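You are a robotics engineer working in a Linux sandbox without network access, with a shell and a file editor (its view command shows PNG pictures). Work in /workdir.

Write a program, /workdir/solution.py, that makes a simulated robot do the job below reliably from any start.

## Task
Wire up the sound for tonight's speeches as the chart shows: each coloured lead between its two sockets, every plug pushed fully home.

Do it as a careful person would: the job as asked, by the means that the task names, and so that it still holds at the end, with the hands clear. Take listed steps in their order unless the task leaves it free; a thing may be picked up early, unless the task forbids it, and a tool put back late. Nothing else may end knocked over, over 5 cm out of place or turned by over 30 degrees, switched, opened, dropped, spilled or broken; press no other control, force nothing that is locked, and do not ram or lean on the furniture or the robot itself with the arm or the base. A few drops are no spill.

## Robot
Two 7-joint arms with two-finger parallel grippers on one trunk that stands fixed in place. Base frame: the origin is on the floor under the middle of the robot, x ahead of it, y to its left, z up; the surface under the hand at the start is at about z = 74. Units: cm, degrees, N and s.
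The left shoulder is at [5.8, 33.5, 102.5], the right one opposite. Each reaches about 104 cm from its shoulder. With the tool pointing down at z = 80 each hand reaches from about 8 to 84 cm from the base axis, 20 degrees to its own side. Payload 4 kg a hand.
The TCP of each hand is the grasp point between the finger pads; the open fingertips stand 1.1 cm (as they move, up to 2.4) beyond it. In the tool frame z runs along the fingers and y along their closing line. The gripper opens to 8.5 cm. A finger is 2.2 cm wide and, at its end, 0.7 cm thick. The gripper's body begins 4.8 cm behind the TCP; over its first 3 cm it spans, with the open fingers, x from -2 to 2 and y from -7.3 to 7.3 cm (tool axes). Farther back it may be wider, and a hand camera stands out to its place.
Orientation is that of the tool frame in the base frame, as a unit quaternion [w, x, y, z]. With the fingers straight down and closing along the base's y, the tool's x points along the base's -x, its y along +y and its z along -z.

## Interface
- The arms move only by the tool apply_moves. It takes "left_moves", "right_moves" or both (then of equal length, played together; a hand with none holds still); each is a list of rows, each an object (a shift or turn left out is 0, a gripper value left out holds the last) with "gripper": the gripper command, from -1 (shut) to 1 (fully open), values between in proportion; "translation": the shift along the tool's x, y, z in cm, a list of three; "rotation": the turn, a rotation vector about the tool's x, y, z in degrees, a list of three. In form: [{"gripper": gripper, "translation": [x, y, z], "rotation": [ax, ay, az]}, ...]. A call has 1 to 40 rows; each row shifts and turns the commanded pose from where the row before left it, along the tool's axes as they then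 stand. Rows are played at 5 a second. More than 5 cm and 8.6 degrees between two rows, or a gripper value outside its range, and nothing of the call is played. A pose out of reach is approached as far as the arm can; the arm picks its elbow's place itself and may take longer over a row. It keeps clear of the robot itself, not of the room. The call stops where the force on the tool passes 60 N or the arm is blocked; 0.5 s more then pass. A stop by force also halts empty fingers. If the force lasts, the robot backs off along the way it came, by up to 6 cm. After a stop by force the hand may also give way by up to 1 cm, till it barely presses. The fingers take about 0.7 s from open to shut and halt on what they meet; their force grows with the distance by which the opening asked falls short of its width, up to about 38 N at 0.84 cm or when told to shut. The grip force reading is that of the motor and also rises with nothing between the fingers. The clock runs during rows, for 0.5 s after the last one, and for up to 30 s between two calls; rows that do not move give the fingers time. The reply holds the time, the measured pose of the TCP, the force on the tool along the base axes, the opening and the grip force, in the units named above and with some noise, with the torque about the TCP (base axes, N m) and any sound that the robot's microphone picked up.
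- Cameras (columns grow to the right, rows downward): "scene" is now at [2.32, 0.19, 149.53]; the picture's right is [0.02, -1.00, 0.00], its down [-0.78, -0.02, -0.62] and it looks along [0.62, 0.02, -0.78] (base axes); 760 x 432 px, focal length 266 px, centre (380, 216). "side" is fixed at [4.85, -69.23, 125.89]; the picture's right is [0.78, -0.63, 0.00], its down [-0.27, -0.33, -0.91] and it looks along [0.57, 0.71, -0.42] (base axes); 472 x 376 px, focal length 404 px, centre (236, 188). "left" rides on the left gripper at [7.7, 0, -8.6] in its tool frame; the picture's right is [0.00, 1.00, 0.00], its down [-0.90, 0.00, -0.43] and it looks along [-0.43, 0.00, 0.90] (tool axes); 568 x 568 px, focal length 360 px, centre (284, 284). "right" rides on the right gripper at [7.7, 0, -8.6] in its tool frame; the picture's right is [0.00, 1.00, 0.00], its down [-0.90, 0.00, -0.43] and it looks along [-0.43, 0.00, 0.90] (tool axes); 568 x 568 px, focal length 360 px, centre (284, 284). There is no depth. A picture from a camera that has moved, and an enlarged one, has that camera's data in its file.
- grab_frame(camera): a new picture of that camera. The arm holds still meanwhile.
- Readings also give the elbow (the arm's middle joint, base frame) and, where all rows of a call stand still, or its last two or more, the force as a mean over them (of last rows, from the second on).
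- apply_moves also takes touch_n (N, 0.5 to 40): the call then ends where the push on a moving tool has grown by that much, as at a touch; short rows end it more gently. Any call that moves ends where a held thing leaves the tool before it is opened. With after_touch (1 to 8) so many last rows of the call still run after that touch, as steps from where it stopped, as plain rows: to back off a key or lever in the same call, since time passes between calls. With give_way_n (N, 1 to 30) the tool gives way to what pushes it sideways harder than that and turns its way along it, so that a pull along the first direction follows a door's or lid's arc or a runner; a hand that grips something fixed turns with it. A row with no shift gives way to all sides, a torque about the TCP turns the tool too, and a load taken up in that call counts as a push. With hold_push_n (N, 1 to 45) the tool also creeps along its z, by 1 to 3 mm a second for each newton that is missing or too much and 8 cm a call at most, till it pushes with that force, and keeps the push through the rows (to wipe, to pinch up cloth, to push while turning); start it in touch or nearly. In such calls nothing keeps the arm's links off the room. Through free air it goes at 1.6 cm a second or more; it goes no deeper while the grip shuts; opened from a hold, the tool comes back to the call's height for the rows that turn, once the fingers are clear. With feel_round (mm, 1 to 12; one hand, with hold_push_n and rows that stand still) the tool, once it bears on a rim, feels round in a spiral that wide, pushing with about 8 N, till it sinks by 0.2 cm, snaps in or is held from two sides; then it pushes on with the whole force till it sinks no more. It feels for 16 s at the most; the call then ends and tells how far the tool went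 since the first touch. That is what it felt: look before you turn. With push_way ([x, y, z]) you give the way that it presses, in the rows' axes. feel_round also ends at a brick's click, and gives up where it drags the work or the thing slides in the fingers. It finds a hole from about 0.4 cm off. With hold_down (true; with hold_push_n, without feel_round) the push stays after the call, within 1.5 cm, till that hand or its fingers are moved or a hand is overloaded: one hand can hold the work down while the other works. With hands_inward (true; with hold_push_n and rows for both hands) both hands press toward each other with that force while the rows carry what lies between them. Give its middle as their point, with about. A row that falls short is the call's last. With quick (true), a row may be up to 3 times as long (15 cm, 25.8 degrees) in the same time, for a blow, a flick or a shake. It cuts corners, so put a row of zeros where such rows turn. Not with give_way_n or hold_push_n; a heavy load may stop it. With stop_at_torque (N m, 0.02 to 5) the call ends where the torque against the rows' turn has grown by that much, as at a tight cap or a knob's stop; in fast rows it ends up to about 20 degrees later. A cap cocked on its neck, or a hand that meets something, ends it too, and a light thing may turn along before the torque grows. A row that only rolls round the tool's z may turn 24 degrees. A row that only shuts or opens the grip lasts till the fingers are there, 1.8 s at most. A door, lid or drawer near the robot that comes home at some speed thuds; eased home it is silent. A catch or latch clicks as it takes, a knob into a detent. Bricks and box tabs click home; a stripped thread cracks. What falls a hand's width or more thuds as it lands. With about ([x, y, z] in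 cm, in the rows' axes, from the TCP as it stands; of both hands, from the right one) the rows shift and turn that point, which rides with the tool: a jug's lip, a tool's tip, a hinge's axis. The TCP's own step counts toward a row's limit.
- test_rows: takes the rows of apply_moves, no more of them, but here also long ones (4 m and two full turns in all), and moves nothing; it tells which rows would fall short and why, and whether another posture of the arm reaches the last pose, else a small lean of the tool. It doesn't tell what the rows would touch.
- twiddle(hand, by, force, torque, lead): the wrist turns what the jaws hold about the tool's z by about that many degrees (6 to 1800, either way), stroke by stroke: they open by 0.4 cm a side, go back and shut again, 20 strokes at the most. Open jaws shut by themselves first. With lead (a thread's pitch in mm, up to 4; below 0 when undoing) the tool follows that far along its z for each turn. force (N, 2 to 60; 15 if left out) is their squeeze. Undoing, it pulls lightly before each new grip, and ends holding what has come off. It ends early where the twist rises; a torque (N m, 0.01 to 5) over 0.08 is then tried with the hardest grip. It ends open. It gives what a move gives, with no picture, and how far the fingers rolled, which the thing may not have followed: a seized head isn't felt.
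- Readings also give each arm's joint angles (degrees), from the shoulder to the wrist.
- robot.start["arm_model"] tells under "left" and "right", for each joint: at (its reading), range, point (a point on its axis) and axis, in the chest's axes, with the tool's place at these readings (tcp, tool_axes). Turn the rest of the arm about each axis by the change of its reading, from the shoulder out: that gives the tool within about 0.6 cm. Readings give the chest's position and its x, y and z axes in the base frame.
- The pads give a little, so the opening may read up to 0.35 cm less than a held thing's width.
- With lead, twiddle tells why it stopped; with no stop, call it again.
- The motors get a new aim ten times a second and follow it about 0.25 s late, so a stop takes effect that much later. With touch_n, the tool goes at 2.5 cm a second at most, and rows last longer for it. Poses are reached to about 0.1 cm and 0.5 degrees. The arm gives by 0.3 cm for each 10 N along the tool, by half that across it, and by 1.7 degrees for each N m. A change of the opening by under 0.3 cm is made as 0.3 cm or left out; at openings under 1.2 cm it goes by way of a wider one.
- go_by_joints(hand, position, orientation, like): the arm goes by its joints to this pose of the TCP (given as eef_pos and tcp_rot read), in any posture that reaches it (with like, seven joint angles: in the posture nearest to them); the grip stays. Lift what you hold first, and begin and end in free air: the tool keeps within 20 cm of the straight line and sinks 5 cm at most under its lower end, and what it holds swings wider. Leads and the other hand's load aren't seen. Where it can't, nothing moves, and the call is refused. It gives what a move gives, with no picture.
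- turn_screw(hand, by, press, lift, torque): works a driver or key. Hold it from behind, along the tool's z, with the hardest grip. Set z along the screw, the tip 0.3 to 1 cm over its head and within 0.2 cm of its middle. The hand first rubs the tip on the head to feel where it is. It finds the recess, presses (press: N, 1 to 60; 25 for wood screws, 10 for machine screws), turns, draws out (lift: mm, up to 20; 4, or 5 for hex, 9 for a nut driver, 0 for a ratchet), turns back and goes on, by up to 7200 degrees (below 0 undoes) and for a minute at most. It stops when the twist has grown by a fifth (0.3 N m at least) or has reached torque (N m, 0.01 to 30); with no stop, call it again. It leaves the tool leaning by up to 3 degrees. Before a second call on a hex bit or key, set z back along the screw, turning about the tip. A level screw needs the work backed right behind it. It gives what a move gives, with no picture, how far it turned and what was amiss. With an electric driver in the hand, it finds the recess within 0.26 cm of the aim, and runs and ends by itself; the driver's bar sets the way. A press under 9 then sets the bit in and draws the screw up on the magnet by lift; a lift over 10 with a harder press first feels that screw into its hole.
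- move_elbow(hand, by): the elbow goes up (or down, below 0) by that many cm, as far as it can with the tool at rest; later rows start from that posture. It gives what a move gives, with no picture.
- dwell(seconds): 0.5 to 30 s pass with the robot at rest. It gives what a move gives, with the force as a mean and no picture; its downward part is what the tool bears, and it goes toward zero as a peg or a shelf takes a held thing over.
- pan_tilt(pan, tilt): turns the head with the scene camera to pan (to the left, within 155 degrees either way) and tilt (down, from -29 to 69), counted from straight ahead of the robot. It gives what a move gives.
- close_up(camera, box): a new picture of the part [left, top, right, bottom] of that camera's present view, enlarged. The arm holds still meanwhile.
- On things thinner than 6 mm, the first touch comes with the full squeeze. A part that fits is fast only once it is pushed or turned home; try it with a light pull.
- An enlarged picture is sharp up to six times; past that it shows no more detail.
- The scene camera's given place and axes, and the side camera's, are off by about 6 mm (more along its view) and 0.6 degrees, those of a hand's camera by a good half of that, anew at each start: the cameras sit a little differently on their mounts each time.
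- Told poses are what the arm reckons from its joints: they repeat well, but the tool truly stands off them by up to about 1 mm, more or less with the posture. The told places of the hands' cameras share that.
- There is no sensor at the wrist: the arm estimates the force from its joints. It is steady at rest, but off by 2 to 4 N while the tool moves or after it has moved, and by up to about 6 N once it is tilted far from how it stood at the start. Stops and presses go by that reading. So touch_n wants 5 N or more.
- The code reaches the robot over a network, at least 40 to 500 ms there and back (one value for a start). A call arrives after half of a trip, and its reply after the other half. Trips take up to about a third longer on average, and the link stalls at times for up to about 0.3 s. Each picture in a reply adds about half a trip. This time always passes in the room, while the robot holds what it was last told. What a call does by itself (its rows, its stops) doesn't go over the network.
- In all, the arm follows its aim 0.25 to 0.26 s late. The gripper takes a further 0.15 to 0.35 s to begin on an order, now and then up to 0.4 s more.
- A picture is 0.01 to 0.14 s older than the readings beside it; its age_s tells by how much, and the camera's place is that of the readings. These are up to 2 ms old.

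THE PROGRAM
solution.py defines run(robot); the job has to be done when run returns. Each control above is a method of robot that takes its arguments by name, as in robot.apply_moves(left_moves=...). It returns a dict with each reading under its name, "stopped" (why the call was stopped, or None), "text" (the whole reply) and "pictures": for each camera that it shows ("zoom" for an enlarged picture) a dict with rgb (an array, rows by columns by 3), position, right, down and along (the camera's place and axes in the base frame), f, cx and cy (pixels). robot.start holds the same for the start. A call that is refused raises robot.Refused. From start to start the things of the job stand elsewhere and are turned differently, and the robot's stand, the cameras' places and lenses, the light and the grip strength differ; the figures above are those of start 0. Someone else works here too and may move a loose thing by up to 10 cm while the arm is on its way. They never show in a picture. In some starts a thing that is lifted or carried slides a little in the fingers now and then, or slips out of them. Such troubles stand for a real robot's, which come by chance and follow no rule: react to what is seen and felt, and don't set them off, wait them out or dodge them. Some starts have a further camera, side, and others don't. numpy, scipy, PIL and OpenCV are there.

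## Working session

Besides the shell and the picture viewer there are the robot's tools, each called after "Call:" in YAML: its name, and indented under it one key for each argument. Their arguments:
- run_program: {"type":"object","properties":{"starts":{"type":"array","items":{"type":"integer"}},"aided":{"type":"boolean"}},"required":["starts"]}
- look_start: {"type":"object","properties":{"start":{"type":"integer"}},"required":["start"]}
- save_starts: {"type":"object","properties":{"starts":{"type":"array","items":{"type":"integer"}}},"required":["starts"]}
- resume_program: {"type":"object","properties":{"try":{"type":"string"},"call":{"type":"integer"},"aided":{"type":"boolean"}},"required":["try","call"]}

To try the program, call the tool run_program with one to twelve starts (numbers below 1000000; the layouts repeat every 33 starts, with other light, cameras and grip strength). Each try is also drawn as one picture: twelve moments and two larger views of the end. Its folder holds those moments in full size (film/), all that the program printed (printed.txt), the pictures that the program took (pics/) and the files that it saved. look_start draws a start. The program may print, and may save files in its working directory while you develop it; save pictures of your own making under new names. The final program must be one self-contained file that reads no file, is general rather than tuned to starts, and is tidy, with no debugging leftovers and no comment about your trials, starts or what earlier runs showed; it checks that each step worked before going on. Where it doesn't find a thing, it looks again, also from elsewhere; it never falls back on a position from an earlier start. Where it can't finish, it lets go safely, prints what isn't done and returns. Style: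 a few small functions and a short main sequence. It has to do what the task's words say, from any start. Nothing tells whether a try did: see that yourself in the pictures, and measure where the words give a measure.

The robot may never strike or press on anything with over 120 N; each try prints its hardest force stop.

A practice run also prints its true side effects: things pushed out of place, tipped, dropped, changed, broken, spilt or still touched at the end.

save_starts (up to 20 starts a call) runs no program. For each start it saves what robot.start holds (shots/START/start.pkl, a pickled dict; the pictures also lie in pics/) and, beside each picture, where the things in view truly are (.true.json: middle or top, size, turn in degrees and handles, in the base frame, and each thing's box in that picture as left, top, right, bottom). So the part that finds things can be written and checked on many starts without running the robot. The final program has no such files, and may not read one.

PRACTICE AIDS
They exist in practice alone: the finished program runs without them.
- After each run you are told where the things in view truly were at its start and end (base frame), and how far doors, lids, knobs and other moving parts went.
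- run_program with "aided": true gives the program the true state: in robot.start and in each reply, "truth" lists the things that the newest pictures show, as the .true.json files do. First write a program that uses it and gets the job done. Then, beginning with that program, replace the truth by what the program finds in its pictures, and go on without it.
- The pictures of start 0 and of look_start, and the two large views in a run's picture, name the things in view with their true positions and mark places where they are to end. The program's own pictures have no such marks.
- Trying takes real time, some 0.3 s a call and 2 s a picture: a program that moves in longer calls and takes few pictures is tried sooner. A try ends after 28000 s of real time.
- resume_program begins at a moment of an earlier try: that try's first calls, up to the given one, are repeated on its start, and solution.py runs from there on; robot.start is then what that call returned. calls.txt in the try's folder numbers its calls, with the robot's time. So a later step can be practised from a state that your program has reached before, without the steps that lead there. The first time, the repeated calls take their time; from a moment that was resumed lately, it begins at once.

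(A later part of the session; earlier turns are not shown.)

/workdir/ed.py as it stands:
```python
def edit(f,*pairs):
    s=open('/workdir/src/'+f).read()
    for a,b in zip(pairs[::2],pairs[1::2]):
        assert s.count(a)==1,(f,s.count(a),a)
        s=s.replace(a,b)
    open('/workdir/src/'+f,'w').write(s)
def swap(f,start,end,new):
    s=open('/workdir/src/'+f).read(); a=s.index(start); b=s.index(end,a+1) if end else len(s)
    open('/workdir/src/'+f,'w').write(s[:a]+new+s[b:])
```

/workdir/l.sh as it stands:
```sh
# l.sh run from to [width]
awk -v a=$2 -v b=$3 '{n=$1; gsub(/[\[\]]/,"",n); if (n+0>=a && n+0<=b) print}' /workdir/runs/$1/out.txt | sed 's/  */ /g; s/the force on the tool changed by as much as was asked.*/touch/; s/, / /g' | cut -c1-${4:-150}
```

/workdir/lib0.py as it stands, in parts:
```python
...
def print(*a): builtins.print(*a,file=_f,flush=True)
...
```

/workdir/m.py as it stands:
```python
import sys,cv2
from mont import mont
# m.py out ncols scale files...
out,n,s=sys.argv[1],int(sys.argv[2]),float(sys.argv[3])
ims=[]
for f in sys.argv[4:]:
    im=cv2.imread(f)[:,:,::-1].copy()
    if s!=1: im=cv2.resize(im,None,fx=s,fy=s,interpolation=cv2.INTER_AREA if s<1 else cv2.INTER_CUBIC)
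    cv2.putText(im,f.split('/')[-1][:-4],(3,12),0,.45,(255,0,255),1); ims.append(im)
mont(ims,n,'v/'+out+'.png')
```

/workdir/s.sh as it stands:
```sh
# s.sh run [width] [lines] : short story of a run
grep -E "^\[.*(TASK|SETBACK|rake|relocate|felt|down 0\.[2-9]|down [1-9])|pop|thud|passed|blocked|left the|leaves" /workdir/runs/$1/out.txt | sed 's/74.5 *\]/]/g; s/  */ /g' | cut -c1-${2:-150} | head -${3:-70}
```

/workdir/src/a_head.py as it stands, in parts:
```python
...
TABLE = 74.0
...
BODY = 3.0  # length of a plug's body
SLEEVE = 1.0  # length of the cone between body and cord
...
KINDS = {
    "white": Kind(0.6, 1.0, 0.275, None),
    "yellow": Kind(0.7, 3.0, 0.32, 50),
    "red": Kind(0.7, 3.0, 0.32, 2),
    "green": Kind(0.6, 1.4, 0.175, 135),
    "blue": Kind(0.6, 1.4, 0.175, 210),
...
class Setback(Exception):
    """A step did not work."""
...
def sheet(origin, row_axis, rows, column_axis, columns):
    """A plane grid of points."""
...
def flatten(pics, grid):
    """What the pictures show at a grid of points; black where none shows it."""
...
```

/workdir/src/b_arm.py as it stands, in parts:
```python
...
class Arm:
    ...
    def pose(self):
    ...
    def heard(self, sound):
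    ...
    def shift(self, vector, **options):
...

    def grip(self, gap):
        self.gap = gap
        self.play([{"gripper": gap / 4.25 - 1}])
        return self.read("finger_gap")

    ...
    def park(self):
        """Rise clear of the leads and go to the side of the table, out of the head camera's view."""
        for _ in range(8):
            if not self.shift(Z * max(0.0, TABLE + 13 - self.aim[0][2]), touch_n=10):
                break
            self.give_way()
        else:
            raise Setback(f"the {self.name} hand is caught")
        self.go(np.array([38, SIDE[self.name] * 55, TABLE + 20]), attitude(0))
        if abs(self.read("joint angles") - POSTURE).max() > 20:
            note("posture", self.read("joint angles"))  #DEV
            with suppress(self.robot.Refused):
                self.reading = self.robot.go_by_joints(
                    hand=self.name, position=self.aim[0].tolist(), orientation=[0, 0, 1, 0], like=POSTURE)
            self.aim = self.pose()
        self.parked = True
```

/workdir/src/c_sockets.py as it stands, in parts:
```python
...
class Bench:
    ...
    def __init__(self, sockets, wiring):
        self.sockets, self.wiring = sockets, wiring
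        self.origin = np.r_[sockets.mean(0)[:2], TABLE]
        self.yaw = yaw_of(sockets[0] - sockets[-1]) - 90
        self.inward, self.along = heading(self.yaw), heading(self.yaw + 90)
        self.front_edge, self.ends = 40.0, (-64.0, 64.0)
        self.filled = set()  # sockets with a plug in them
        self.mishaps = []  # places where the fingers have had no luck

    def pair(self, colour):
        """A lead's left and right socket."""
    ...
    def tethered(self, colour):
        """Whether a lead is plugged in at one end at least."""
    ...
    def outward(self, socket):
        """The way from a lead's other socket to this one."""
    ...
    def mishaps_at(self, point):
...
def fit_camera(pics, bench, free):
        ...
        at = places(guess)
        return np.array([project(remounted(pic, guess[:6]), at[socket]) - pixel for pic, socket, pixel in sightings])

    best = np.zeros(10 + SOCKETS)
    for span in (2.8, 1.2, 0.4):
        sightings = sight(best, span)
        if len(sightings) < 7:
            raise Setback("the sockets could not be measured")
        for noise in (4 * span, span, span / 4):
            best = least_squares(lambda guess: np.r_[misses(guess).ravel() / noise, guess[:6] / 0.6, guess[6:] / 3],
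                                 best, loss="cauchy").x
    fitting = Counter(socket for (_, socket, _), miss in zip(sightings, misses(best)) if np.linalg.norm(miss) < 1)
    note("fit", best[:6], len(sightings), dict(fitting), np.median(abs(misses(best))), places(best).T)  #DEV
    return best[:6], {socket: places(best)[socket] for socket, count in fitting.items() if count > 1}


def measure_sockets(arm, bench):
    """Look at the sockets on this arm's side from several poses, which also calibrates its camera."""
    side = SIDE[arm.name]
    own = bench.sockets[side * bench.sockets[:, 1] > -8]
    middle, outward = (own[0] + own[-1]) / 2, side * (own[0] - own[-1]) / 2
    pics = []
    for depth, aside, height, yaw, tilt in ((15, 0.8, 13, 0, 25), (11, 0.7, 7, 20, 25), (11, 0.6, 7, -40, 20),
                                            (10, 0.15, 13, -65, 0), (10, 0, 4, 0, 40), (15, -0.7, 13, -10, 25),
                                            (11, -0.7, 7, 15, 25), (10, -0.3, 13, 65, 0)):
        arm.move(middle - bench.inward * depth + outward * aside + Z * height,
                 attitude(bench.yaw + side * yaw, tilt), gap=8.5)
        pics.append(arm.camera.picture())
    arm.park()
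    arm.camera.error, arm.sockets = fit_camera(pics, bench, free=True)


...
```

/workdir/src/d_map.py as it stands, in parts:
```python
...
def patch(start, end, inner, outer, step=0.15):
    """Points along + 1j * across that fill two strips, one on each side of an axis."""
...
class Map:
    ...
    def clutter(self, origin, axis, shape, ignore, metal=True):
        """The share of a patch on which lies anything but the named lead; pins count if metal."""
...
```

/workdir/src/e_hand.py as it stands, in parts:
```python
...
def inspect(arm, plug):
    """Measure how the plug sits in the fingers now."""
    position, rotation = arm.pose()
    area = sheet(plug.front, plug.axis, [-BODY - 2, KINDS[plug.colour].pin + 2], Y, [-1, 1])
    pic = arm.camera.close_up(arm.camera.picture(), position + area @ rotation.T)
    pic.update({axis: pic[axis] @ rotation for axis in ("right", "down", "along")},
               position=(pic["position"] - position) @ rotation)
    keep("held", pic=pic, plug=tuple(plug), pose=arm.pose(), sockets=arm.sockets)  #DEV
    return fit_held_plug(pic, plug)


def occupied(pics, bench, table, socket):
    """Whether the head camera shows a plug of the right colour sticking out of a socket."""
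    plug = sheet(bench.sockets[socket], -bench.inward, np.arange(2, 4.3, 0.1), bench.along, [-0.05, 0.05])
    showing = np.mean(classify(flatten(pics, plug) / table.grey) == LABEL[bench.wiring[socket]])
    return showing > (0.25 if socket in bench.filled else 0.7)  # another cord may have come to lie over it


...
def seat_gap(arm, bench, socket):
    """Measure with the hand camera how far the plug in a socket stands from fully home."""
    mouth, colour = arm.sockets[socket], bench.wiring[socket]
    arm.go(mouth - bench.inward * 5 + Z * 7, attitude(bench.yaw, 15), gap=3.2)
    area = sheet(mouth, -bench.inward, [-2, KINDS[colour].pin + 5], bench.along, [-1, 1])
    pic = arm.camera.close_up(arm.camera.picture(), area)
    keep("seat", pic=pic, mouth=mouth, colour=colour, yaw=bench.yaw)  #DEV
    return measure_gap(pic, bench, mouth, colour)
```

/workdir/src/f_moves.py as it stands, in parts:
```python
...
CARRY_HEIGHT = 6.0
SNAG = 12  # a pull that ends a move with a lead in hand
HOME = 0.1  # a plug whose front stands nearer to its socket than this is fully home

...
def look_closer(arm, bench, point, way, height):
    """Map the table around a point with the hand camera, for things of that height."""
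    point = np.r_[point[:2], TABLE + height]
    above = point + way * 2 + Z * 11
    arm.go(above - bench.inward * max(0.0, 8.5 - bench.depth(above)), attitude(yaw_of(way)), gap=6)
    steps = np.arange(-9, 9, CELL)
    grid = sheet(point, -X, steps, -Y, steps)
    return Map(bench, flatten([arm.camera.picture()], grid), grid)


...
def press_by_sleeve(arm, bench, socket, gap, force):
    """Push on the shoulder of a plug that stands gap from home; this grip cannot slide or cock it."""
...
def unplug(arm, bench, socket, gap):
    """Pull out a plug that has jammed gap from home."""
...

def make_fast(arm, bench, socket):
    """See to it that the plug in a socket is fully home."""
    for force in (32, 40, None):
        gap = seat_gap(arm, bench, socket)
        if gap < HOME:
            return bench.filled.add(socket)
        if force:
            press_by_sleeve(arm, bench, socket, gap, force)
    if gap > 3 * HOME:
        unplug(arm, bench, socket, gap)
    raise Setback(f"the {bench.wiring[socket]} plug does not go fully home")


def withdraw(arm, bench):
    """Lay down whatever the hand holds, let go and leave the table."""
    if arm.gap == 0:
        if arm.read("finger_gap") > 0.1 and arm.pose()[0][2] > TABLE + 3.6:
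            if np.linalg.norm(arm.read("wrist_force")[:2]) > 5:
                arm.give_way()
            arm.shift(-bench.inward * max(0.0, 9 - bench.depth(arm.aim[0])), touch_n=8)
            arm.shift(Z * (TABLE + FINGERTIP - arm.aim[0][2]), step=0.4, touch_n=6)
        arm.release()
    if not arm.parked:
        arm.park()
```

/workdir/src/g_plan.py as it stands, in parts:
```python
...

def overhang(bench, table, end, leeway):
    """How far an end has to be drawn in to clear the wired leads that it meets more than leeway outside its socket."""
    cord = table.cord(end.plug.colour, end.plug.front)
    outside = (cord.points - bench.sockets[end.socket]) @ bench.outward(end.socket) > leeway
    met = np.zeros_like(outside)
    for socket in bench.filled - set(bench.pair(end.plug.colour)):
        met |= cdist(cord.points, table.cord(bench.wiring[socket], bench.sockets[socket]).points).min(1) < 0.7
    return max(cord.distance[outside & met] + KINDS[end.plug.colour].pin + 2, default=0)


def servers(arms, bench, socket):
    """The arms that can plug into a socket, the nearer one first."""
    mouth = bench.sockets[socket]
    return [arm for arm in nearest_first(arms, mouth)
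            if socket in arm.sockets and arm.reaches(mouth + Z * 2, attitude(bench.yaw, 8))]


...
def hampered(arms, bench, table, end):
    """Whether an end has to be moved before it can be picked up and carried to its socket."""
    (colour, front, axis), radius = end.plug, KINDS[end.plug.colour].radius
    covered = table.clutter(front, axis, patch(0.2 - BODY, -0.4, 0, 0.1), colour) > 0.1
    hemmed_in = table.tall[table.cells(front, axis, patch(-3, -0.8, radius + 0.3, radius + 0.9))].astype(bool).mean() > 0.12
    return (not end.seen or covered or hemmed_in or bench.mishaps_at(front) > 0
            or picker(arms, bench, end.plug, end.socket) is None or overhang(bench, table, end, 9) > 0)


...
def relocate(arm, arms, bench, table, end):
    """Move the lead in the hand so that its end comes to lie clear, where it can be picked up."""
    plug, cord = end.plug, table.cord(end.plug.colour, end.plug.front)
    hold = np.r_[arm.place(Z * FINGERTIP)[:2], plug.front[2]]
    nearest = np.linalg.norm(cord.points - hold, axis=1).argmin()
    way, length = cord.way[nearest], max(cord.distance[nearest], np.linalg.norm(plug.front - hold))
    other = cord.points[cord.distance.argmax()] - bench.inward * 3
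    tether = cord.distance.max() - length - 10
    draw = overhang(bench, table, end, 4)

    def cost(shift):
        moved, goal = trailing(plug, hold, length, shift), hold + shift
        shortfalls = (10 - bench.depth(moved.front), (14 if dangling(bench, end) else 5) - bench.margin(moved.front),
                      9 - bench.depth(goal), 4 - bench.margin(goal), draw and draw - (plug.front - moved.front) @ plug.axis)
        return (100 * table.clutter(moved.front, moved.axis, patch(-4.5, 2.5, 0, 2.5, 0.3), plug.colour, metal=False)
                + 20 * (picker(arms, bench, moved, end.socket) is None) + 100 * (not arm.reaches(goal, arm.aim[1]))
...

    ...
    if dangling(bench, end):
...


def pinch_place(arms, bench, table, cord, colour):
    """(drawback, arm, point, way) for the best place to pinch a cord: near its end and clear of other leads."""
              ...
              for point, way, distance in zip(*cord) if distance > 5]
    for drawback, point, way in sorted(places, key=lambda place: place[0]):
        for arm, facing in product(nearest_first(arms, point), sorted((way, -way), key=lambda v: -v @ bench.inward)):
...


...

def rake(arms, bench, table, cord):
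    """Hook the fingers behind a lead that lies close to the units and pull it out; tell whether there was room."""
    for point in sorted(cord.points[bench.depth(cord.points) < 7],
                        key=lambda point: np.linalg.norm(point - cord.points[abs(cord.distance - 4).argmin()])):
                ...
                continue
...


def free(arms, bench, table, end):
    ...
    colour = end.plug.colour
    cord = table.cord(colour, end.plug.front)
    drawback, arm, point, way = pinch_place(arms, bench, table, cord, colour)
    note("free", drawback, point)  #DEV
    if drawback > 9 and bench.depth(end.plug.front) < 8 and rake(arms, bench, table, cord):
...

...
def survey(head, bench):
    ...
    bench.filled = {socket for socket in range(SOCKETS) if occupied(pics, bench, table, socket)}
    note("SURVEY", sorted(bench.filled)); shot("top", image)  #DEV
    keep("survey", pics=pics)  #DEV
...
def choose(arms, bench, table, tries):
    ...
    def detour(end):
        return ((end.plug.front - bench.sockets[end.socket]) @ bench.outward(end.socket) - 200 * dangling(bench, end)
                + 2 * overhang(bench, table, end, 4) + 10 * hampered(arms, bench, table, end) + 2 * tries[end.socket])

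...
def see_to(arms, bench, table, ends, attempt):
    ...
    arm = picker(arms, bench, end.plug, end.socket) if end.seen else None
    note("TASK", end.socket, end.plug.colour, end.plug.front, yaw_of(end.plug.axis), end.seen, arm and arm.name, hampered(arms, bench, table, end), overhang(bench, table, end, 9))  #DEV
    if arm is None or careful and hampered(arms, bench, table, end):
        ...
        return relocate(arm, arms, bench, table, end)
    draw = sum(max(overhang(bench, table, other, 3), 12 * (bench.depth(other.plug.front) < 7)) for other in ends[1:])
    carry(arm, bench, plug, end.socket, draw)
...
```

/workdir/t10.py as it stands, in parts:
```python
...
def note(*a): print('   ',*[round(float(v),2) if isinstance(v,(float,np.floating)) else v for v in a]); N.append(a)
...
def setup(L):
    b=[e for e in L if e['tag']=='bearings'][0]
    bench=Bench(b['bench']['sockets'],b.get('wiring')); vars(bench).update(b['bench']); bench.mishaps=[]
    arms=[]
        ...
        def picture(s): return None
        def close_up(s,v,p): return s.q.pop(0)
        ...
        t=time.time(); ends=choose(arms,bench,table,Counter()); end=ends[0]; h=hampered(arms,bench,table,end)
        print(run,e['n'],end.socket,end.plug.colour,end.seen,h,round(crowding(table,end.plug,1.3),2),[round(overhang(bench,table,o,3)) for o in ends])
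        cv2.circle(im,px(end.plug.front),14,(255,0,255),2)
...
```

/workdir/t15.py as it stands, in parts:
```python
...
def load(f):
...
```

```bash
cd /workdir && python3 - <<'E'
from ed import *
edit('b_arm.py','''    def grip(self, gap):
''','''    def look(self):
        """A picture from the hand's camera, taken once the arm has come to rest."""
        self.reading = self.robot.dwell(seconds=0.7)
        return self.camera.picture()

    def grip(self, gap):
''')
edit('c_sockets.py','''        for noise in (4 * span, span, span / 4):''','''        for noise in (5 * span, 2 * span):''',
'np.linalg.norm(miss) < 1)','np.linalg.norm(miss) < 3)',
'''    for depth, aside, height, yaw, tilt in ((15, 0.8, 13, 0, 25), (11, 0.7, 7, 20, 25), (11, 0.6, 7, -40, 20),
                                            (10, 0.15, 13, -65, 0), (10, 0, 4, 0, 40), (15, -0.7, 13, -10, 25),
                                            (11, -0.7, 7, 15, 25), (10, -0.3, 13, 65, 0)):''',
'''    for depth, aside, height, yaw, tilt in ((14, 0.9, 13, 0, 20), (10, 0.75, 7, 20, 18), (10, 1.05, 7, -35, 18),
                                            (10, 0.5, 13, -65, 0), (9, 0.1, 5, 0, 28), (14, -0.7, 13, -10, 20),
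                                            (10, -0.8, 7, 15, 20), (10, -0.1, 13, 65, 0)):''',
'pics.append(arm.camera.picture())','pics.append(arm.look())',
'''        self.filled = set()  # sockets with a plug in them
''','''        self.filled = set()  # sockets with a plug in them
        self.home = set()  # those of them whose plug was found to be fully home
''')
edit('e_hand.py','''    position, rotation = arm.pose()
    area = sheet(plug.front, plug.axis, [-BODY - 2, KINDS[plug.colour].pin + 2], Y, [-1, 1])
    pic = arm.camera.close_up(arm.camera.picture(), position + area @ rotation.T)
''','''    view, (position, rotation) = arm.look(), arm.pose()
    area = sheet(plug.front, plug.axis, [-BODY - 2, KINDS[plug.colour].pin + 2], Y, [-1, 1])
    pic = arm.camera.close_up(view, position + area @ rotation.T)
''','arm.camera.close_up(arm.camera.picture(), area)','arm.camera.close_up(arm.look(), area)','if socket in bench.filled else 0.7','if socket in bench.home else 0.7')
edit('f_moves.py','flatten([arm.camera.picture()], grid)','flatten([arm.look()], grid)','HOME = 0.1 ','HOME = 0.15 ')
swap('f_moves.py','def make_fast','def withdraw','''def make_fast(arm, bench, socket):
    """See to it that the plug in a socket is fully home; one that has not been heard to snap is pressed harder."""
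    for force in (32, 42, None):
        gap = seat_gap(arm, bench, socket)
        if gap < HOME and (arm.heard("snap") or socket in bench.home or not force):
            bench.home.add(socket)
            return
        bench.home.discard(socket)
        if force:
            press_by_sleeve(arm, bench, socket, gap, force)
    if gap > 2 * HOME:
        unplug(arm, bench, socket, gap)
    raise Setback(f"the {bench.wiring[socket]} plug does not go fully home")


''')
edit('g_plan.py','''    note("SURVEY"''','''    bench.home &= bench.filled
    note("SURVEY"''')
E
sed -i 's/bench.mishaps=\[\]/bench.mishaps=[]; bench.home=set()/' t10.py
for s in 38 40 43 55; do echo == $s; grep -B3 SETBACK runs/019_start$s/out.txt | sed 's/  */ /g; s/ J [-0-9 ]*/ /; s/the force on the tool changed by as much as was asked.*/touch/' | cut -c1-140; done
```

```text
== 38
[348] carry 15.89 0 0
 349 t592.8 l 10r touch_n=12 [52.47, 8.39, 81.94] y-0.2 t8.1 F [1.3, 1.4, 0.8] g 1.43 
 350 t595.0 l 2r touch_n=12 [53.11, 6.39, 81.91] y0.2 t8.9 F [4.5, 2.8, -0.3] g 1.43 STOP 1 (left hand): touch
[350] SETBACK the left arm was held up
--
 512 t866.1 r 1r touch_n=12 [54.88, -31.32, 77.39] y-84.2 t8.0 F [0.0, -2.9, -0.4] g 1.16 
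[512] relocate right [ 54.92 -31.64 74.5 ] 4.33 [-1.55 5.8 0. ] 4.91 [ 54. -30.13 74.5 ]
 513 t868.8 r 1r touch_n=12 [54.55, -28.37, 79.95] y-84.3 t8.0 F [0.9, -1.9, -1.0] g 0.0 STOP 1 (right hand): the held thing left the tool; 
[513] SETBACK the right arm was held up
== 40
 295 t442.7 l 1r [50.66, 22.38, 77.04] y-54.1 t8.1 F [6.6, 1.3, 2.5] g 1.15 
[295] relocate left [50.89 22.14 74.5 ] 1.93 [-2.07 7.73 0. ] 6.22 [49.74 28.17 74.5 ]
 296 t445.3 l 2r touch_n=12 [49.62, 24.67, 79.39] y-54.6 t9.4 F [7.9, -0.4, 0.4] g 1.15 STOP 2 (left hand): touch
[296] SETBACK the left arm was held up
--
 313 t473.0 l 1r [51.99, 23.32, 76.93] y-38.9 t7.9 F [-0.7, 0.2, 0.8] g 1.2 
[313] relocate left [52.24 23.12 74.5 ] 2.1 [-2.85 10.63 0. ] 7.19 [50.97 32.35 74.5 ]
 314 t475.8 l 2r touch_n=12 [49.62, 25.57, 79.13] y-39.3 t8.8 F [0.9, 0.1, 0.6] g 1.2 STOP 2 (left hand): touch
[314] SETBACK the left arm was held up
--
 317 t479.6 l 1r [49.72, 25.55, 76.96] y-39.4 t9.0 F [1.3, -0.5, 1.2] g 2.43 
 318 t484.2 l 3r touch_n=10 [49.94, 25.37, 86.93] y-39.1 t9.4 F [5.8, -2.7, -3.7] g 2.43 
 319 t485.5 l 9r [52.04, 28.65, 90.13] y-26.2 t20.4 F [0.8, 2.4, -1.0] g 2.43 STOP 4 (left hand): the arm was blocked; the commanded pose is
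[319] SETBACK the left arm was held up
== 43
[230] down 0.48
 231 t379.7 l 1r [51.66, 9.99, 77.2] y-73.0 t8.6 F [-0.2, 0.3, 0.3] g 1.8 
 232 t381.0 l 1r [51.65, 9.99, 77.22] y-73.0 t8.6 F [-1.0, -0.4, 0.7] g 0.17 
[232] SETBACK the fingers did not close on the white plug alone
== 55
 327 t530.5 r 1r [52.01, 2.84, 76.54] y79.8 t8.1 F [-2.4, 0.4, 3.1] g 1.99 
 328 t531.4 r 1r [52.0, 2.86, 76.76] y79.8 t8.1 F [-1.9, 1.3, -1.6] g 1.99 
 329 t532.9 r 1r [52.0, 2.86, 76.77] y79.8 t8.1 F [-1.8, 1.3, -1.6] g 0.0 
[329] SETBACK the fingers did not close on the red plug alone
```

```bash
cd /workdir && sh s.sh 019_start40 120 24; sh l.sh 019_start40 314 322 150; ls runs/019_start40/*top.jpg | sed 's/.*\///; s/_top.jpg//' | tr '\n' ' '; sh l.sh 019_start43 224 230 130; sh l.sh 019_start55 320 327 130;  sh l.sh 019_start38 503 512 130
```

```text
[138] TASK 2 yellow [47.65 14.05 ] 92.76 True left False 0
[160] felt [ 1.75 -0.01 0.05] [([62.9, 23.0, 77.2], 89.0, 90), ([46.4, -8.1, 74.7], 178.0, 90)]
[193] TASK 3 yellow [46.31 -8.54 ] -93.24 True left False 0
[216] felt [1.68 0.05 0.08] [([64.0, 23.0, 77.2], 89.0, 90), ([62.8, 12.5, 77.2], -95.0, 90)]
[250] TASK 0 white [48.92 36.64 ] 97.76 True left False 0
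[270] felt [0.44 0.03 0.06] [([62.5, 40.5, 77.2], 89.0, 90), ([50.8, 21.8, 74.6], -144.0, 90)]
[285] TASK 1 white [51.81 20.44 ] -53.24 True left False 0
[293] down 0.29
[295] relocate left [50.89 22.14 ] 1.93 [-2.07 7.73 0. ] 6.22 [49.74 28.17 ]
[296] SETBACK the left arm was held up
[305] TASK 1 white [53.81 21.73 ] -37.24 True left False 0
[310] down 0.21
[313] relocate left [52.24 23.12 ] 2.1 [-2.85 10.63 0. ] 7.19 [50.97 32.35 ]
[314] SETBACK the left arm was held up
 319 t485.5 l 9r [52.04, 28.65, 90.13] y-26.2 t20.4 F [0.8, 2.4, -1.0] g 2.43 J -45 36 -62 113 -139 -35 -11 STOP 4 (left
[319] SETBACK the left arm was held up
[324] TASK 1 white [52.12 23.47 ] -40.24 True left True 0
[332] relocate left [47.08 27.81 ] 6.65 [-2.07 7.73 0. ] 6.14 [50.05 31.2 ]
[342] TASK 1 white [49.65 30.83 ] -40.24 True left False 0
[360] felt [ 0.46 -0.01 0.18] [([63.0, 40.5, 77.2], 84.0, 91), ([62.6, 30.0, 77.2], 32.0, 89)]
[377] TASK 7 red [ 56.5 -16.53 ] -94.24 True right False 0
[430] TASK 5 red [54.91 9.48 ] 36.76 True left False 0
[449] felt [1.72 0.08 0.06] [([62.8, 0.5, 77.2], -82.0, 91), ([64.0, -18.0, 77.2], 90.0, 90)]
[485] TASK 9 blue [ 38.17 -16.5 ] -93.24 True right False 0
 314 t475.8 l 2r touch_n=12 [49.62 25.57 79.13] y-39.3 t8.8 F [0.9 0.1 0.6] g 1.2 J -27 48 -51 113 -122 -38 -20 STOP 2 (left hand): touch
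[314] SETBACK the left arm was held up
 315 t476.5 l 1r touch_n=8 [49.65 25.57 79.14] y-39.3 t8.8 F [0.9 0.1 0.5] g 1.2 J -27 48 -51 113 -122 -38 -20 
 316 t478.6 l 7r touch_n=6 [49.77 25.55 76.96] y-39.3 t8.9 F [2.4 -0.5 0.8] g 1.2 J -25 50 -48 114 -119 -35 -22 STOP 7 (left hand): touch
 317 t479.6 l 1r [49.72 25.55 76.96] y-39.4 t9.0 F [1.3 -0.5 1.2] g 2.43 J -25 49 -48 114 -119 -35 -22 
 318 t484.2 l 3r touch_n=10 [49.94 25.37 86.93] y-39.1 t9.4 F [5.8 -2.7 -3.7] g 2.43 J -33 41 -61 109 -134 -47 -11 
 319 t485.5 l 9r [52.04 28.65 90.13] y-26.2 t20.4 F [0.8 2.4 -1.0] g 2.43 J -45 36 -62 113 -139 -35 -11 STOP 4 (left hand): the arm was blocked; the c
[319] SETBACK the left arm was held up
 320 t486.3 l 1r touch_n=10 [52.0 28.63 90.13] y-26.3 t20.8 F [0.5 1.3 -1.3] g 2.48 J -46 37 -63 114 -139 -34 -11 
 321 t489.2 l 8r [38.17 54.97 93.76] y-0.3 t0.3 F [1.5 1.7 0.5] g 2.43 J -78 32 -63 105 -149 -63 3 
0138 0193 0250 0285 0305 0324 0342 0377 0430 0485 0518 0556 0590 0629 [224] pick [51.8 9.42 74.6 ] -73.0 0.22 0.18 [([63.0 25.5 77.2] -92.0 90) ([51.8 9.4 74.6] -162.0 90)]
 225 t371.3 l 2r [52.16 10.07 82.73] y-73.0 t8.6 F [0.4 0.1 0.4] g 1.8 J -11 55 -61 96 -127 -55 7 
 226 t373.7 l 5r touch_n=8 [52.2 10.1 78.55] y-73.0 t8.6 F [-0.4 -0.6 0.4] g 1.8 J -10 59 -58 97 -122 -51 4 
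 227 t374.7 l 1r [51.87 10.02 78.43] y-73.0 t8.6 F [-0.1 -0.5 0.7] g 1.8 J -10 59 -58 98 -122 -50 3 
 228 t375.5 l 1r [51.69 10.03 78.44] y-73.1 t8.6 F [0.1 -0.4 0.3] g 1.8 J -10 58 -58 98 -122 -50 3 
 229 t376.6 l 1r [51.68 10.03 78.34] y-73.0 t8.6 F [-0.2 -0.3 0.2] g 1.8 J -10 58 -58 98 -122 -50 3 
 230 t378.8 l 9r touch_n=6 [51.69 9.98 77.06] y-73.0 t8.6 F [-0.3 0.0 1.0] g 1.8 J -9 60 -57 98 -120 -49 2 STOP 8 (left hand): tou
[230] down 0.48
[320] SURVEY [0 1 2 3 7]
[320] TASK 5 red [52.46 5.18 74.5 ] 81.17 True right False 0
 321 t521.9 r 17r [52.92 7.17 85.7] y80.8 t0.1 F [-3.5 0.1 0.1] g 6.0 J 19 63 -58 60 -130 -79 13 
[322] pick [52.3 4.38 74.7 ] 80.0 0.23 0.28 [([52.2 4.4 74.7] -46.0 88) ([64.0 -23.0 77.2] -95.0 90)]
 323 t523.9 r 2r [52.19 2.8 82.61] y79.7 t8.1 F [-2.1 3.4 0.1] g 1.99 J 6 61 -60 80 -128 -62 9 
 324 t526.2 r 5r touch_n=8 [52.16 2.82 78.42] y79.8 t8.1 F [-3.0 2.5 0.7] g 1.99 J 7 64 -58 81 -124 -58 7 
 325 t527.1 r 1r [52.05 2.79 78.44] y79.8 t8.1 F [-2.9 2.5 -0.4] g 1.99 J 7 64 -58 82 -124 -58 6 
 326 t529.6 r 9r touch_n=6 [52.01 2.84 76.54] y79.8 t8.1 F [-2.5 0.4 3.2] g 1.99 J 7 66 -57 82 -123 -56 6 
[326] down -0.04
 327 t530.5 r 1r [52.01 2.84 76.54] y79.8 t8.1 F [-2.4 0.4 3.1] g 1.99 J 7 66 -57 82 -123 -56 6 
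 503 t852.8 r 11r [55.48 -38.0 85.74] y-82.5 t-0.0 F [3.0 -3.4 0.7] g 5.99 J -22 40 -27 91 -159 -54 -94 
[504] pick [ 55.25 -34.48 74.6 ] -84.0 0.0 0.03 [([48.0 24.9 74.6] -18.0 90) ([55.3 -34.5 74.6] -174.0 90)]
 505 t854.9 r 2r [54.82 -33.83 82.69] y-84.4 t8.0 F [0.0 -2.3 -0.7] g 1.84 J -9 40 -20 96 -152 -49 -110 
 506 t857.4 r 5r touch_n=8 [54.88 -33.78 78.5] y-84.4 t8.0 F [1.3 -2.3 0.2] g 1.84 J -7 44 -18 97 -150 -44 -113 
 507 t858.3 r 1r [55.02 -33.78 78.35] y-84.4 t7.9 F [0.8 -2.6 0.3] g 1.84 J -7 45 -18 97 -150 -44 -113 
 508 t859.4 r 1r [55.14 -33.68 78.48] y-84.4 t8.0 F [0.7 -1.2 -0.9] g 1.84 J -7 45 -18 97 -150 -44 -113 
 509 t862.1 r 9r touch_n=6 [55.3 -33.81 76.93] y-84.2 t8.0 F [2.2 -3.9 2.3] g 1.84 J -7 46 -17 97 -149 -42 -114 STOP 9 (right hand
[509] down 0.35
 510 t863.1 r 1r [55.16 -33.8 76.94] y-84.2 t8.0 F [2.1 -3.7 1.5] g 1.84 J -7 46 -17 97 -149 -42 -114 
 511 t864.4 r 1r [55.23 -33.7 77.16] y-84.3 t7.9 F [2.1 -1.0 3.4] g 1.16 J -7 46 -17 97 -149 -42 -114 
 512 t866.1 r 1r touch_n=12 [54.88 -31.32 77.39] y-84.2 t8.0 F [0.0 -2.9 -0.4] g 1.16 J -4 46 -17 97 -150 -43 -116 
[512] relocate right [ 54.92 -31.64 74.5 ] 4.33 [-1.55 5.8 0. ] 4.91 [ 54. -30.13 74.5 ]
```

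```bash
cd /workdir && python3 m.py a 2 0.75 runs/019_start40/0{285,305,324}_top.jpg runs/019_start55/0320_top.jpg $(ls runs/019_start43/0*top.jpg | awk -F/ '$3>="0215"' | head -1) $(ls runs/019_start38/0*top.jpg | awk -F/ '$3>="0330"' | head -2) runs/019_start38/0502_top.jpg; sh s.sh 019_start38 120 40 | sed -n 12,22p
```

```text
[168] relocate left [53.78 19.25 ] 2.08 [ 1.55 -5.8 0. ] 8.31 [55.61 15.52 ]
[178] TASK 2 yellow [55.44 15.51 ] 89.83 True left False 0
[229] TASK 3 yellow [53.68 -9.64 ] -76.17 True left False 0
[236] down 0.32
[250] felt [ 1.88 0.04 -0.05] [([64.0, 23.0, 77.2], 81.0, 90), ([62.8, 12.5, 77.2], -84.0, 89)]
[284] TASK 7 red [ 47.22 -16.32 ] -91.17 True right False 0
[338] TASK 5 red [50.36 18.62 ] 73.83 True left False 0
[350] SETBACK the left arm was held up
[359] TASK 5 red [57.71 8.49 ] 6.83 True left False 0
[364] down 0.37
[366] relocate left [55.42 8.22 ] 2.3 [ -9. -15.59 0. ] 13.44 [48.71 -7.1 ]
```

View /workdir/v/a.png

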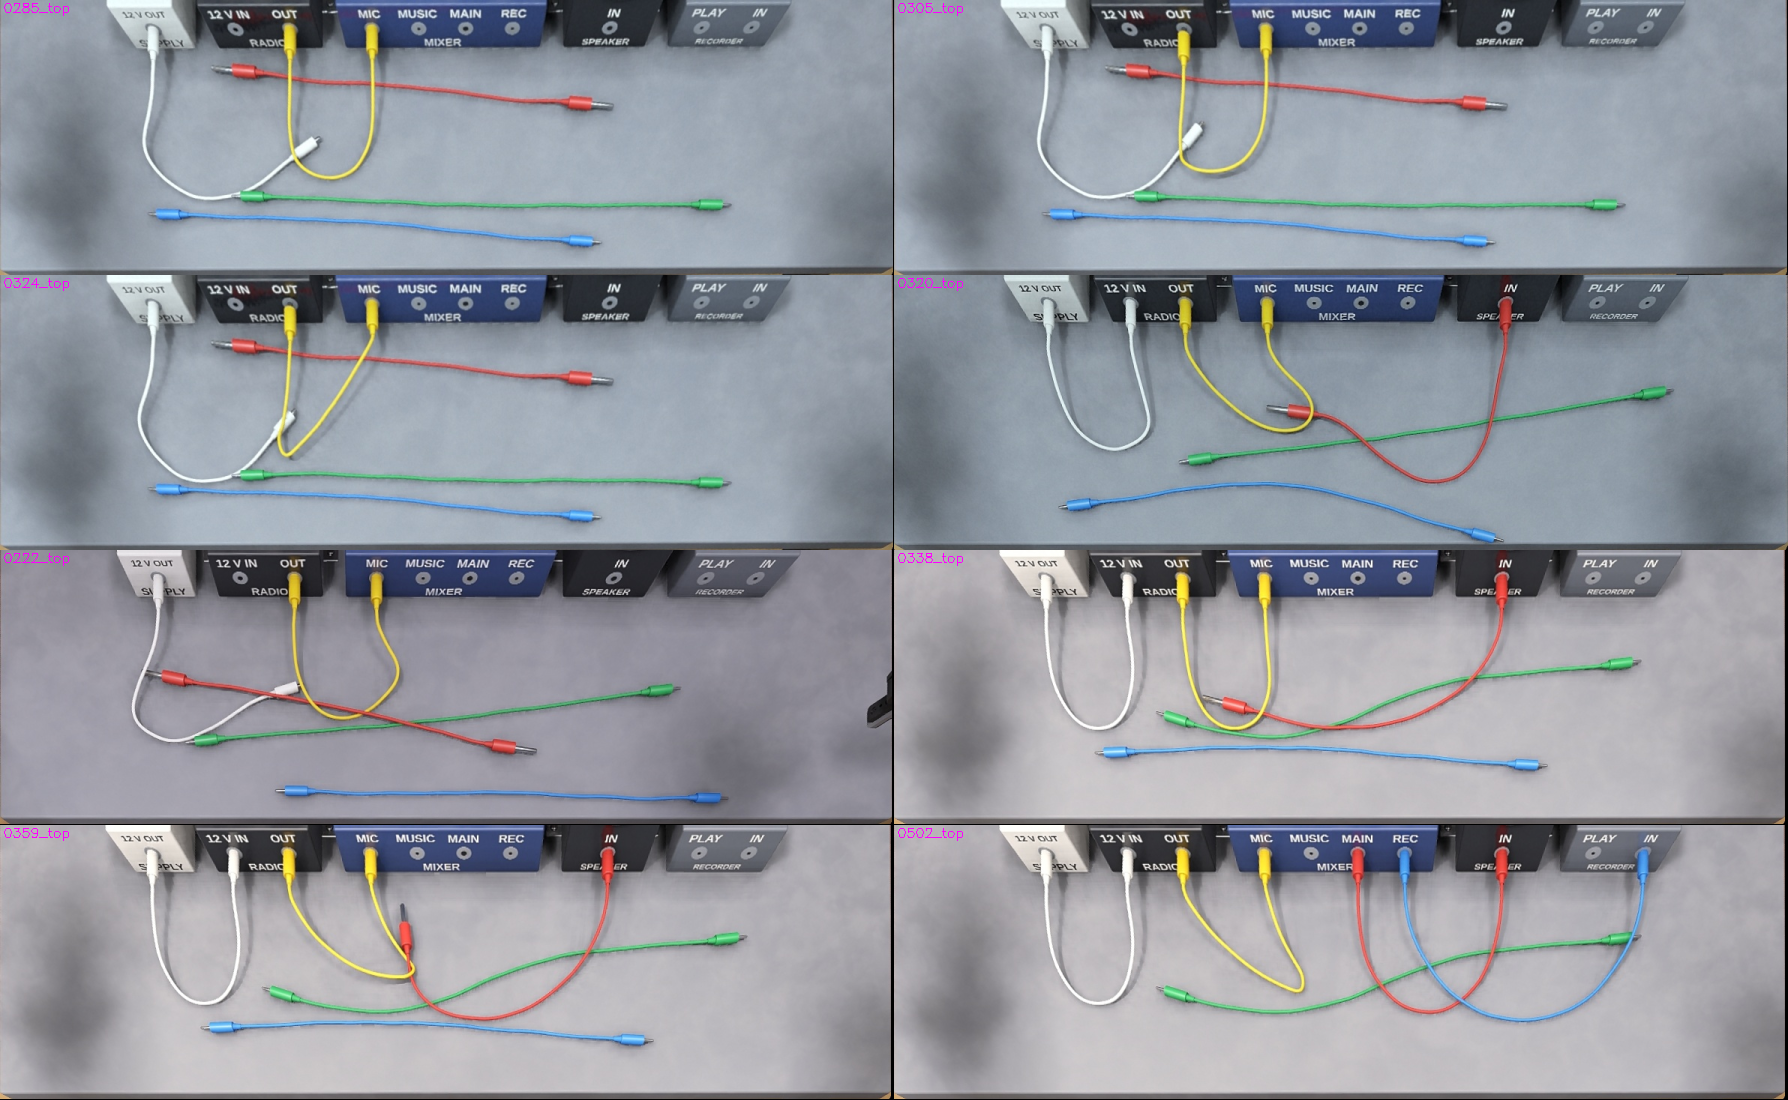

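```bash
cd /workdir && grep -E "\] gap|snap|sleeve" runs/019_start40/out.txt | sed 's/  */ /g; s/ J .*heard/ heard/' | cut -c1-120 | awk 'NR<=8 || NR>=28'; python3 - <<'E'
import pickle
L=pickle.load(open('/workdir/runs/019_start40/log.pkl','rb'))
for e in L:
    if e['tag']=='survey': print(e['n'],[t['centre'] for t in e['truth'] if t['name']=='yellow plug'])
E
```

```text
[168] gap 1.1 0.97 [([62.9, 23.0, 77.2], 90.0, 90), ([46.4, -8.1, 74.7], 177.0, 90)]
[170] sleeve
 180 t243.7 l 1r [59.12, 22.97, 78.23] y-0.3 t30.3 F [-13.9, 3.0, -0.5] g 0.67 heard: snap
[187] gap -0.03 0.98 [([64.0, 23.0, 77.2], 92.0, 90), ([46.3, -7.6, 74.7], 175.0, 90)]
[224] gap 1.22 0.98 [([64.0, 23.0, 77.2], 89.0, 90), ([62.8, 12.5, 77.2], -92.0, 90)]
[226] sleeve
 238 t329.6 l 1r [59.12, 12.52, 78.28] y-0.2 t29.9 F [-15.8, 1.1, -1.1] g 0.67 heard: snap
[244] gap -0.02 0.98 [([64.0, 23.0, 77.2], 89.0, 90), ([64.0, 12.5, 77.2], -85.0, 90)]
[624] gap -0.05 0.96 [([63.2, 6.5, 77.2], -91.0, 89), ([63.2, -29.8, 77.2], -91.0, 90)]
[632] gap -0.02 0.98 [([63.0, 40.5, 77.2], 84.0, 91), ([63.0, 30.0, 77.2], 31.0, 89)]
[635] gap -0.03 0.98 [([63.0, 40.5, 77.2], 84.0, 91), ([63.0, 30.0, 77.2], 31.0, 89)]
[638] gap 0.82 0.96 [([63.2, 23.0, 77.2], 85.0, 90), ([64.0, 12.5, 77.2], -98.0, 90)]
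[641] sleeve
[662] gap 0.0 0.98 [([64.0, 23.0, 77.2], 86.0, 90), ([64.0, 12.5, 77.2], -97.0, 90)]
[665] gap 0.01 0.98 [([64.0, 23.0, 77.2], 86.0, 90), ([64.0, 12.5, 77.2], -97.0, 90)]
[668] gap -0.06 0.96 [([63.2, 6.5, 77.2], -91.0, 89), ([63.2, -29.8, 77.2], -91.0, 90)]
[671] gap -0.01 0.98 [([64.0, 0.5, 77.2], -88.0, 90), ([64.0, -18.0, 77.2], 91.0, 90)]
[677] gap -0.01 0.97 [([63.2, -5.5, 77.2], -88.0, 90), ([63.2, -36.2, 77.2], -93.0, 90)]
[680] gap -0.01 0.98 [([64.0, 0.5, 77.2], -88.0, 90), ([64.0, -18.0, 77.2], 91.0, 90)]
[683] gap -0.04 0.96 [([63.2, 6.5, 77.2], -91.0, 89), ([63.2, -29.8, 77.2], -91.0, 90)]
[686] gap -0.0 0.96 [([63.2, -5.5, 77.2], -88.0, 90), ([63.2, -36.2, 77.2], -93.0, 90)]
138 [[47.7, 13.5, 74.7], [50.6, -27.0, 74.7]]
193 [[64.0, 23.0, 77.2], [46.3, -7.6, 74.7]]
250 [[64.0, 23.0, 77.2], [64.0, 12.5, 77.2]]
285 [[64.0, 23.0, 77.2], [64.0, 12.5, 77.2]]
305 [[63.2, 23.0, 77.2], [64.0, 12.5, 77.2]]
324 [[63.2, 23.0, 77.2], [64.0, 12.5, 77.2]]
342 [[63.2, 23.0, 77.2], [64.0, 12.5, 77.2]]
377 [[63.2, 23.0, 77.2], [64.0, 12.5, 77.2]]
430 [[63.2, 23.0, 77.2], [64.0, 12.5, 77.2]]
485 [[63.2, 23.0, 77.2], [64.0, 12.5, 77.2]]
518 [[63.2, 23.0, 77.2], [64.0, 12.5, 77.2]]
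556 [[63.2, 23.0, 77.2], [64.0, 12.5, 77.2]]
590 [[63.2, 23.0, 77.2], [64.0, 12.5, 77.2]]
629 [[63.2, 23.0, 77.2], [64.0, 12.5, 77.2]]
```

```bash
cd /workdir && sh l.sh 019_start40 642 660 75; sh l.sh 019_start40 171 184 75;  sh l.sh 019_start40 292 300 100
```

```text
 642 t938.5 l 1r [58.37 23.0 78.31] y-0.5 t29.8 F [-1.2 0.9 -0.2] g 0.67 J 
 643 t939.3 l 1r [58.37 22.99 78.28] y-0.5 t29.8 F [-5.3 2.3 2.3] g 0.67 J 
 644 t940.0 l 1r [58.37 22.98 78.29] y-0.4 t29.5 F [-8.3 3.9 2.6] g 0.67 J 
 645 t940.8 l 1r [58.38 22.98 78.3] y-0.4 t29.3 F [-11.2 3.8 2.3] g 0.67 J 
 646 t941.5 l 1r [58.37 23.0 78.26] y-0.5 t29.7 F [-15.2 4.9 3.1] g 0.67 J 
 647 t942.3 l 1r [58.38 22.99 78.26] y-0.6 t29.7 F [-17.1 4.8 3.4] g 0.67 J
 648 t943.1 l 1r [58.39 22.99 78.27] y-0.6 t29.5 F [-19.6 5.1 3.5] g 0.67 J
 649 t943.8 l 1r [58.57 22.98 78.3] y-0.6 t29.3 F [-19.5 3.5 0.5] g 0.67 J 
 650 t944.6 l 1r [58.73 22.95 78.29] y-0.2 t29.5 F [-18.7 4.1 0.5] g 0.67 J
 651 t945.3 l 1r [59.15 22.97 78.27] y-0.3 t30.3 F [-16.2 3.7 -0.6] g 0.67 
 652 t946.1 l 1r [59.16 22.97 78.28] y-0.4 t30.1 F [-20.6 5.0 1.6] g 0.67 J
 653 t946.9 l 1r [59.17 22.98 78.29] y-0.9 t29.5 F [-23.2 4.6 3.3] g 0.67 J
 654 t947.7 l 1r [59.18 22.97 78.29] y-0.5 t29.3 F [-25.9 3.9 4.0] g 0.67 J
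 655 t948.5 l 1r [59.18 22.99 78.28] y-0.5 t29.4 F [-29.1 5.3 3.2] g 0.67 J
 656 t949.2 l 1r [59.18 22.99 78.29] y-0.6 t29.3 F [-31.7 4.8 3.2] g 0.67 J
 657 t950.1 l 1r [59.18 22.97 78.27] y-0.4 t29.5 F [-35.1 5.5 1.6] g 0.67 J
 658 t951.6 l 5r [59.18 22.98 78.28] y-0.4 t29.7 F [2.4 2.2 0.7] g 0.67 J 6
 659 t952.8 l 1r [59.06 22.99 78.28] y-0.4 t29.2 F [0.2 0.3 0.4] g 2.0 J 7 
 660 t955.2 l 2r [59.45 23.0 84.05] y-0.4 t15.1 F [0.5 1.4 0.2] g 3.2 J 45 
 171 t236.7 l 1r [58.12 22.96 78.17] y-0.3 t30.1 F [-1.1 2.1 -0.2] g 0.67 J
 172 t237.4 l 1r [58.12 22.96 78.17] y-0.3 t30.0 F [-5.2 2.4 0.9] g 0.67 J 
 173 t238.4 l 1r [58.12 22.96 78.13] y-0.3 t29.8 F [-8.8 2.5 1.5] g 0.67 J 
 174 t239.1 l 1r [58.11 22.99 78.13] y-0.4 t29.9 F [-11.7 2.5 2.0] g 0.67 J
 175 t239.9 l 1r [58.13 23.0 78.09] y-0.5 t30.1 F [-13.3 2.7 1.8] g 0.67 J 
 176 t240.6 l 1r [58.15 23.0 78.09] y-0.5 t30.0 F [-14.6 2.6 1.7] g 0.67 J 
 177 t241.5 l 1r [58.22 22.92 78.12] y-0.0 t29.5 F [-17.1 4.0 2.2] g 0.67 J
 178 t242.2 l 1r [58.26 22.94 78.12] y-0.3 t29.7 F [-19.6 3.4 1.6] g 0.67 J
 179 t243.0 l 1r [58.79 22.99 78.24] y-0.6 t30.6 F [-14.5 3.9 -2.4] g 0.67 
 180 t243.7 l 1r [59.12 22.97 78.23] y-0.3 t30.3 F [-13.9 3.0 -0.5] g 0.67 
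 181 t244.5 l 1r [59.27 22.99 78.22] y-0.4 t30.1 F [-14.8 3.7 1.3] g 0.67 J
 182 t245.2 l 1r [59.26 22.99 78.2] y0.0 t30.3 F [-17.9 4.6 2.2] g 0.67 J 4
 183 t246.4 l 3r [59.26 22.99 78.19] y0.0 t30.4 F [-2.2 2.7 1.6] g 0.67 J 4
 184 t247.6 l 1r [59.27 22.99 78.2] y0.0 t30.5 F [-1.6 2.4 1.6] g 2.0 J 4 4
 292 t438.2 l 1r [50.44 22.35 78.37] y-53.9 t7.8 F [3.0 1.4 0.1] g 1.76 J -24 52 -54 110 -121 -42 -9
 293 t440.5 l 9r touch_n=6 [50.55 22.33 76.87] y-53.8 t8.0 F [5.0 2.0 3.1] g 1.79 J -22 53 -52 110 -
[293] down 0.29
 294 t441.3 l 1r [50.51 22.34 76.94] y-54.0 t7.9 F [4.7 2.6 2.6] g 1.79 J -23 53 -52 110 -119 -40 -1
 295 t442.7 l 1r [50.66 22.38 77.04] y-54.1 t8.1 F [6.6 1.3 2.5] g 1.15 J -23 53 -52 110 -119 -40 -1
[295] relocate left [50.89 22.14 74.5 ] 1.93 [-2.07 7.73 0. ] 6.22 [49.74 28.17 74.5 ]
 296 t445.3 l 2r touch_n=12 [49.62 24.67 79.39] y-54.6 t9.4 F [7.9 -0.4 0.4] g 1.15 J -28 50 -55 113
[296] SETBACK the left arm was held up
 297 t446.8 l 1r touch_n=15 [51.86 24.58 79.31] y-54.5 t9.1 F [-0.6 0.3 -0.6] g 1.15 J -28 52 -55 10
 298 t447.6 l 1r touch_n=8 [51.86 24.61 79.33] y-54.5 t9.1 F [-0.5 0.3 -0.5] g 1.15 J -28 52 -55 109
 299 t449.8 l 8r touch_n=6 [51.86 24.58 77.05] y-54.5 t9.1 F [-0.2 1.2 2.7] g 1.15 J -26 53 -52 109 
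 300 t450.9 l 1r [51.86 24.58 77.04] y-54.5 t9.1 F [-0.2 1.5 2.1] g 2.4 J -26 53 -52 109 -119 -40 -6
```

```bash
cd /workdir && python3 - <<'E'
from ed import *
swap('g_plan.py','def overhang','def servers','''def overhang(bench, table, end):
    """How far an end has to be drawn in to clear the plugged-in leads that it meets outside its socket."""
    cord = table.cord(end.plug.colour, end.plug.front)
    outside = (cord.points - bench.sockets[end.socket]) @ bench.outward(end.socket) > 3
    met = np.zeros_like(outside)
    for socket in bench.filled - set(bench.pair(end.plug.colour)):
        met |= cdist(cord.points, table.cord(bench.wiring[socket], bench.sockets[socket]).points).min(1) < 1
    return max(cord.distance[outside & met] + KINDS[end.plug.colour].pin + 2, default=0)


''')
edit('g_plan.py','overhang(bench, table, end, 9) > 0','overhang(bench, table, end) > KINDS[colour].pin + 3.5',
'draw = overhang(bench, table, end, 4)','draw = overhang(bench, table, end)','2 * overhang(bench, table, end, 4)','2 * overhang(bench, table, end)',
'overhang(bench, table, end, 9))','overhang(bench, table, end))','overhang(bench, table, other, 3)','overhang(bench, table, other)',
'patch(0.2 - BODY, -0.4, 0, 0.1), colour) > 0.1','patch(-BODY - SLEEVE, -0.4, 0, 0.1), colour) > 0.06')
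swap('g_plan.py','def pinch_place','    for drawback','''def pinch_place(arms, bench, table, end):
    """(drawback, arm, point, way) for the best place to pinch a cord: near its end and clear of other leads."""
    colour = end.plug.colour
    cord = table.cord(colour, end.plug.front)
    first = max(5, overhang(bench, table, end) - KINDS[colour].pin)
    last = cord.distance.max() - (18 if bench.tethered(colour) else 5)
    places = [(distance + 300 * table.clutter(point, way, patch(-1.4, 1.4, 0, 1.7), colour) + 20 * (distance < first)
               + 10 * bench.mishaps_at(point) + 10 * max(0, distance - last), point, way)
              for point, way, distance in zip(*cord) if distance > 5]
''')
edit('g_plan.py','''    cord = table.cord(colour, end.plug.front)
    drawback, arm, point, way = pinch_place(arms, bench, table, cord, colour)
''','''    drawback, arm, point, way = pinch_place(arms, bench, table, end)
''','rake(arms, bench, table, cord):\n        return','rake(arms, bench, table, end):\n        return',
'''def rake(arms, bench, table, cord):
    """Hook the fingers behind a lead that lies close to the units and pull it out; tell whether there was room."""
''','''def rake(arms, bench, table, end):
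    """Hook the fingers behind an end that lies close to the units and pull it out; tell whether there was room."""
    cord = table.cord(end.plug.colour, end.plug.front)
''')
edit('f_moves.py','SNAG = 12','SNAG = 10')
edit('b_arm.py','''        for _ in range(8):
            if not self.shift(Z * max(0.0, TABLE + 13 - self.aim[0][2]), touch_n=10):''','''        for pull in range(8, 40, 3):
            if not self.shift(Z * max(0.0, TABLE + 18 - self.aim[0][2]), touch_n=pull):''')
E
sed -i 's/overhang(bench,table,o,3)/overhang(bench,table,o)/' t10.py
python3 t10.py 019_start40:250:285 019_start55:320 019_start43:222 019_start38:338:502 018_start29:455:539 018_start0:588
```

```text
019_start40 250 0 white True False 0.0 [0, 32]
019_start40 285 1 white True True 0.09 [7]
    free 5.99 [47.9 25.5 74.5]
    relocate left [47.9 25.5 74.5] 6.37 [-2.1  7.7  0. ] 6.22 [49.7 28.2 74.5]
019_start55 320 5 red True True 0.26 [9]
    free 5.86 [51.3 -1.  74.5]
    relocate right [51.3 -1.  74.5] 6.28 [ -0. -11.   0.] 7.29 [52.5 -5.8 74.5]
019_start43 222 1 white True True 0.22 [3]
    free 7.93 [49.3 15.6 74.5]
    relocate left [49.3 15.6 74.5] 8.25 [-3.6 13.5  0. ] 9.03 [48.8 21.5 74.5]
019_start38 338 5 red True True 0.0 [11]
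    free 9.15 [48.  10.5 74.5]
    relocate left [48.  10.5 74.5] 8.44 [  3.6 -13.5   0. ] 7.97 [54.   5.1 74.5]
019_start38 502 8 green True False 0.07 [4, 0]
018_start29 455 4 green True False 0.25 [0]
018_start29 539 9 blue True True 0.0 [0, 50]
    free 19.89 [57.6  5.7 74.5]
    relocate left [57.6  5.7 74.5] 20.02 [-5.2  3.   0. ] 10.54 [ 46.2 -10.3  74.5]
018_start0 588 4 green True True 0.18 [10]
    free 10.56 [49.6 15.  74.5]
    relocate left [49.6 15.  74.5] 10.94 [-5.5 -9.5  0. ] 8.42 [47.1 16.  74.5]
```

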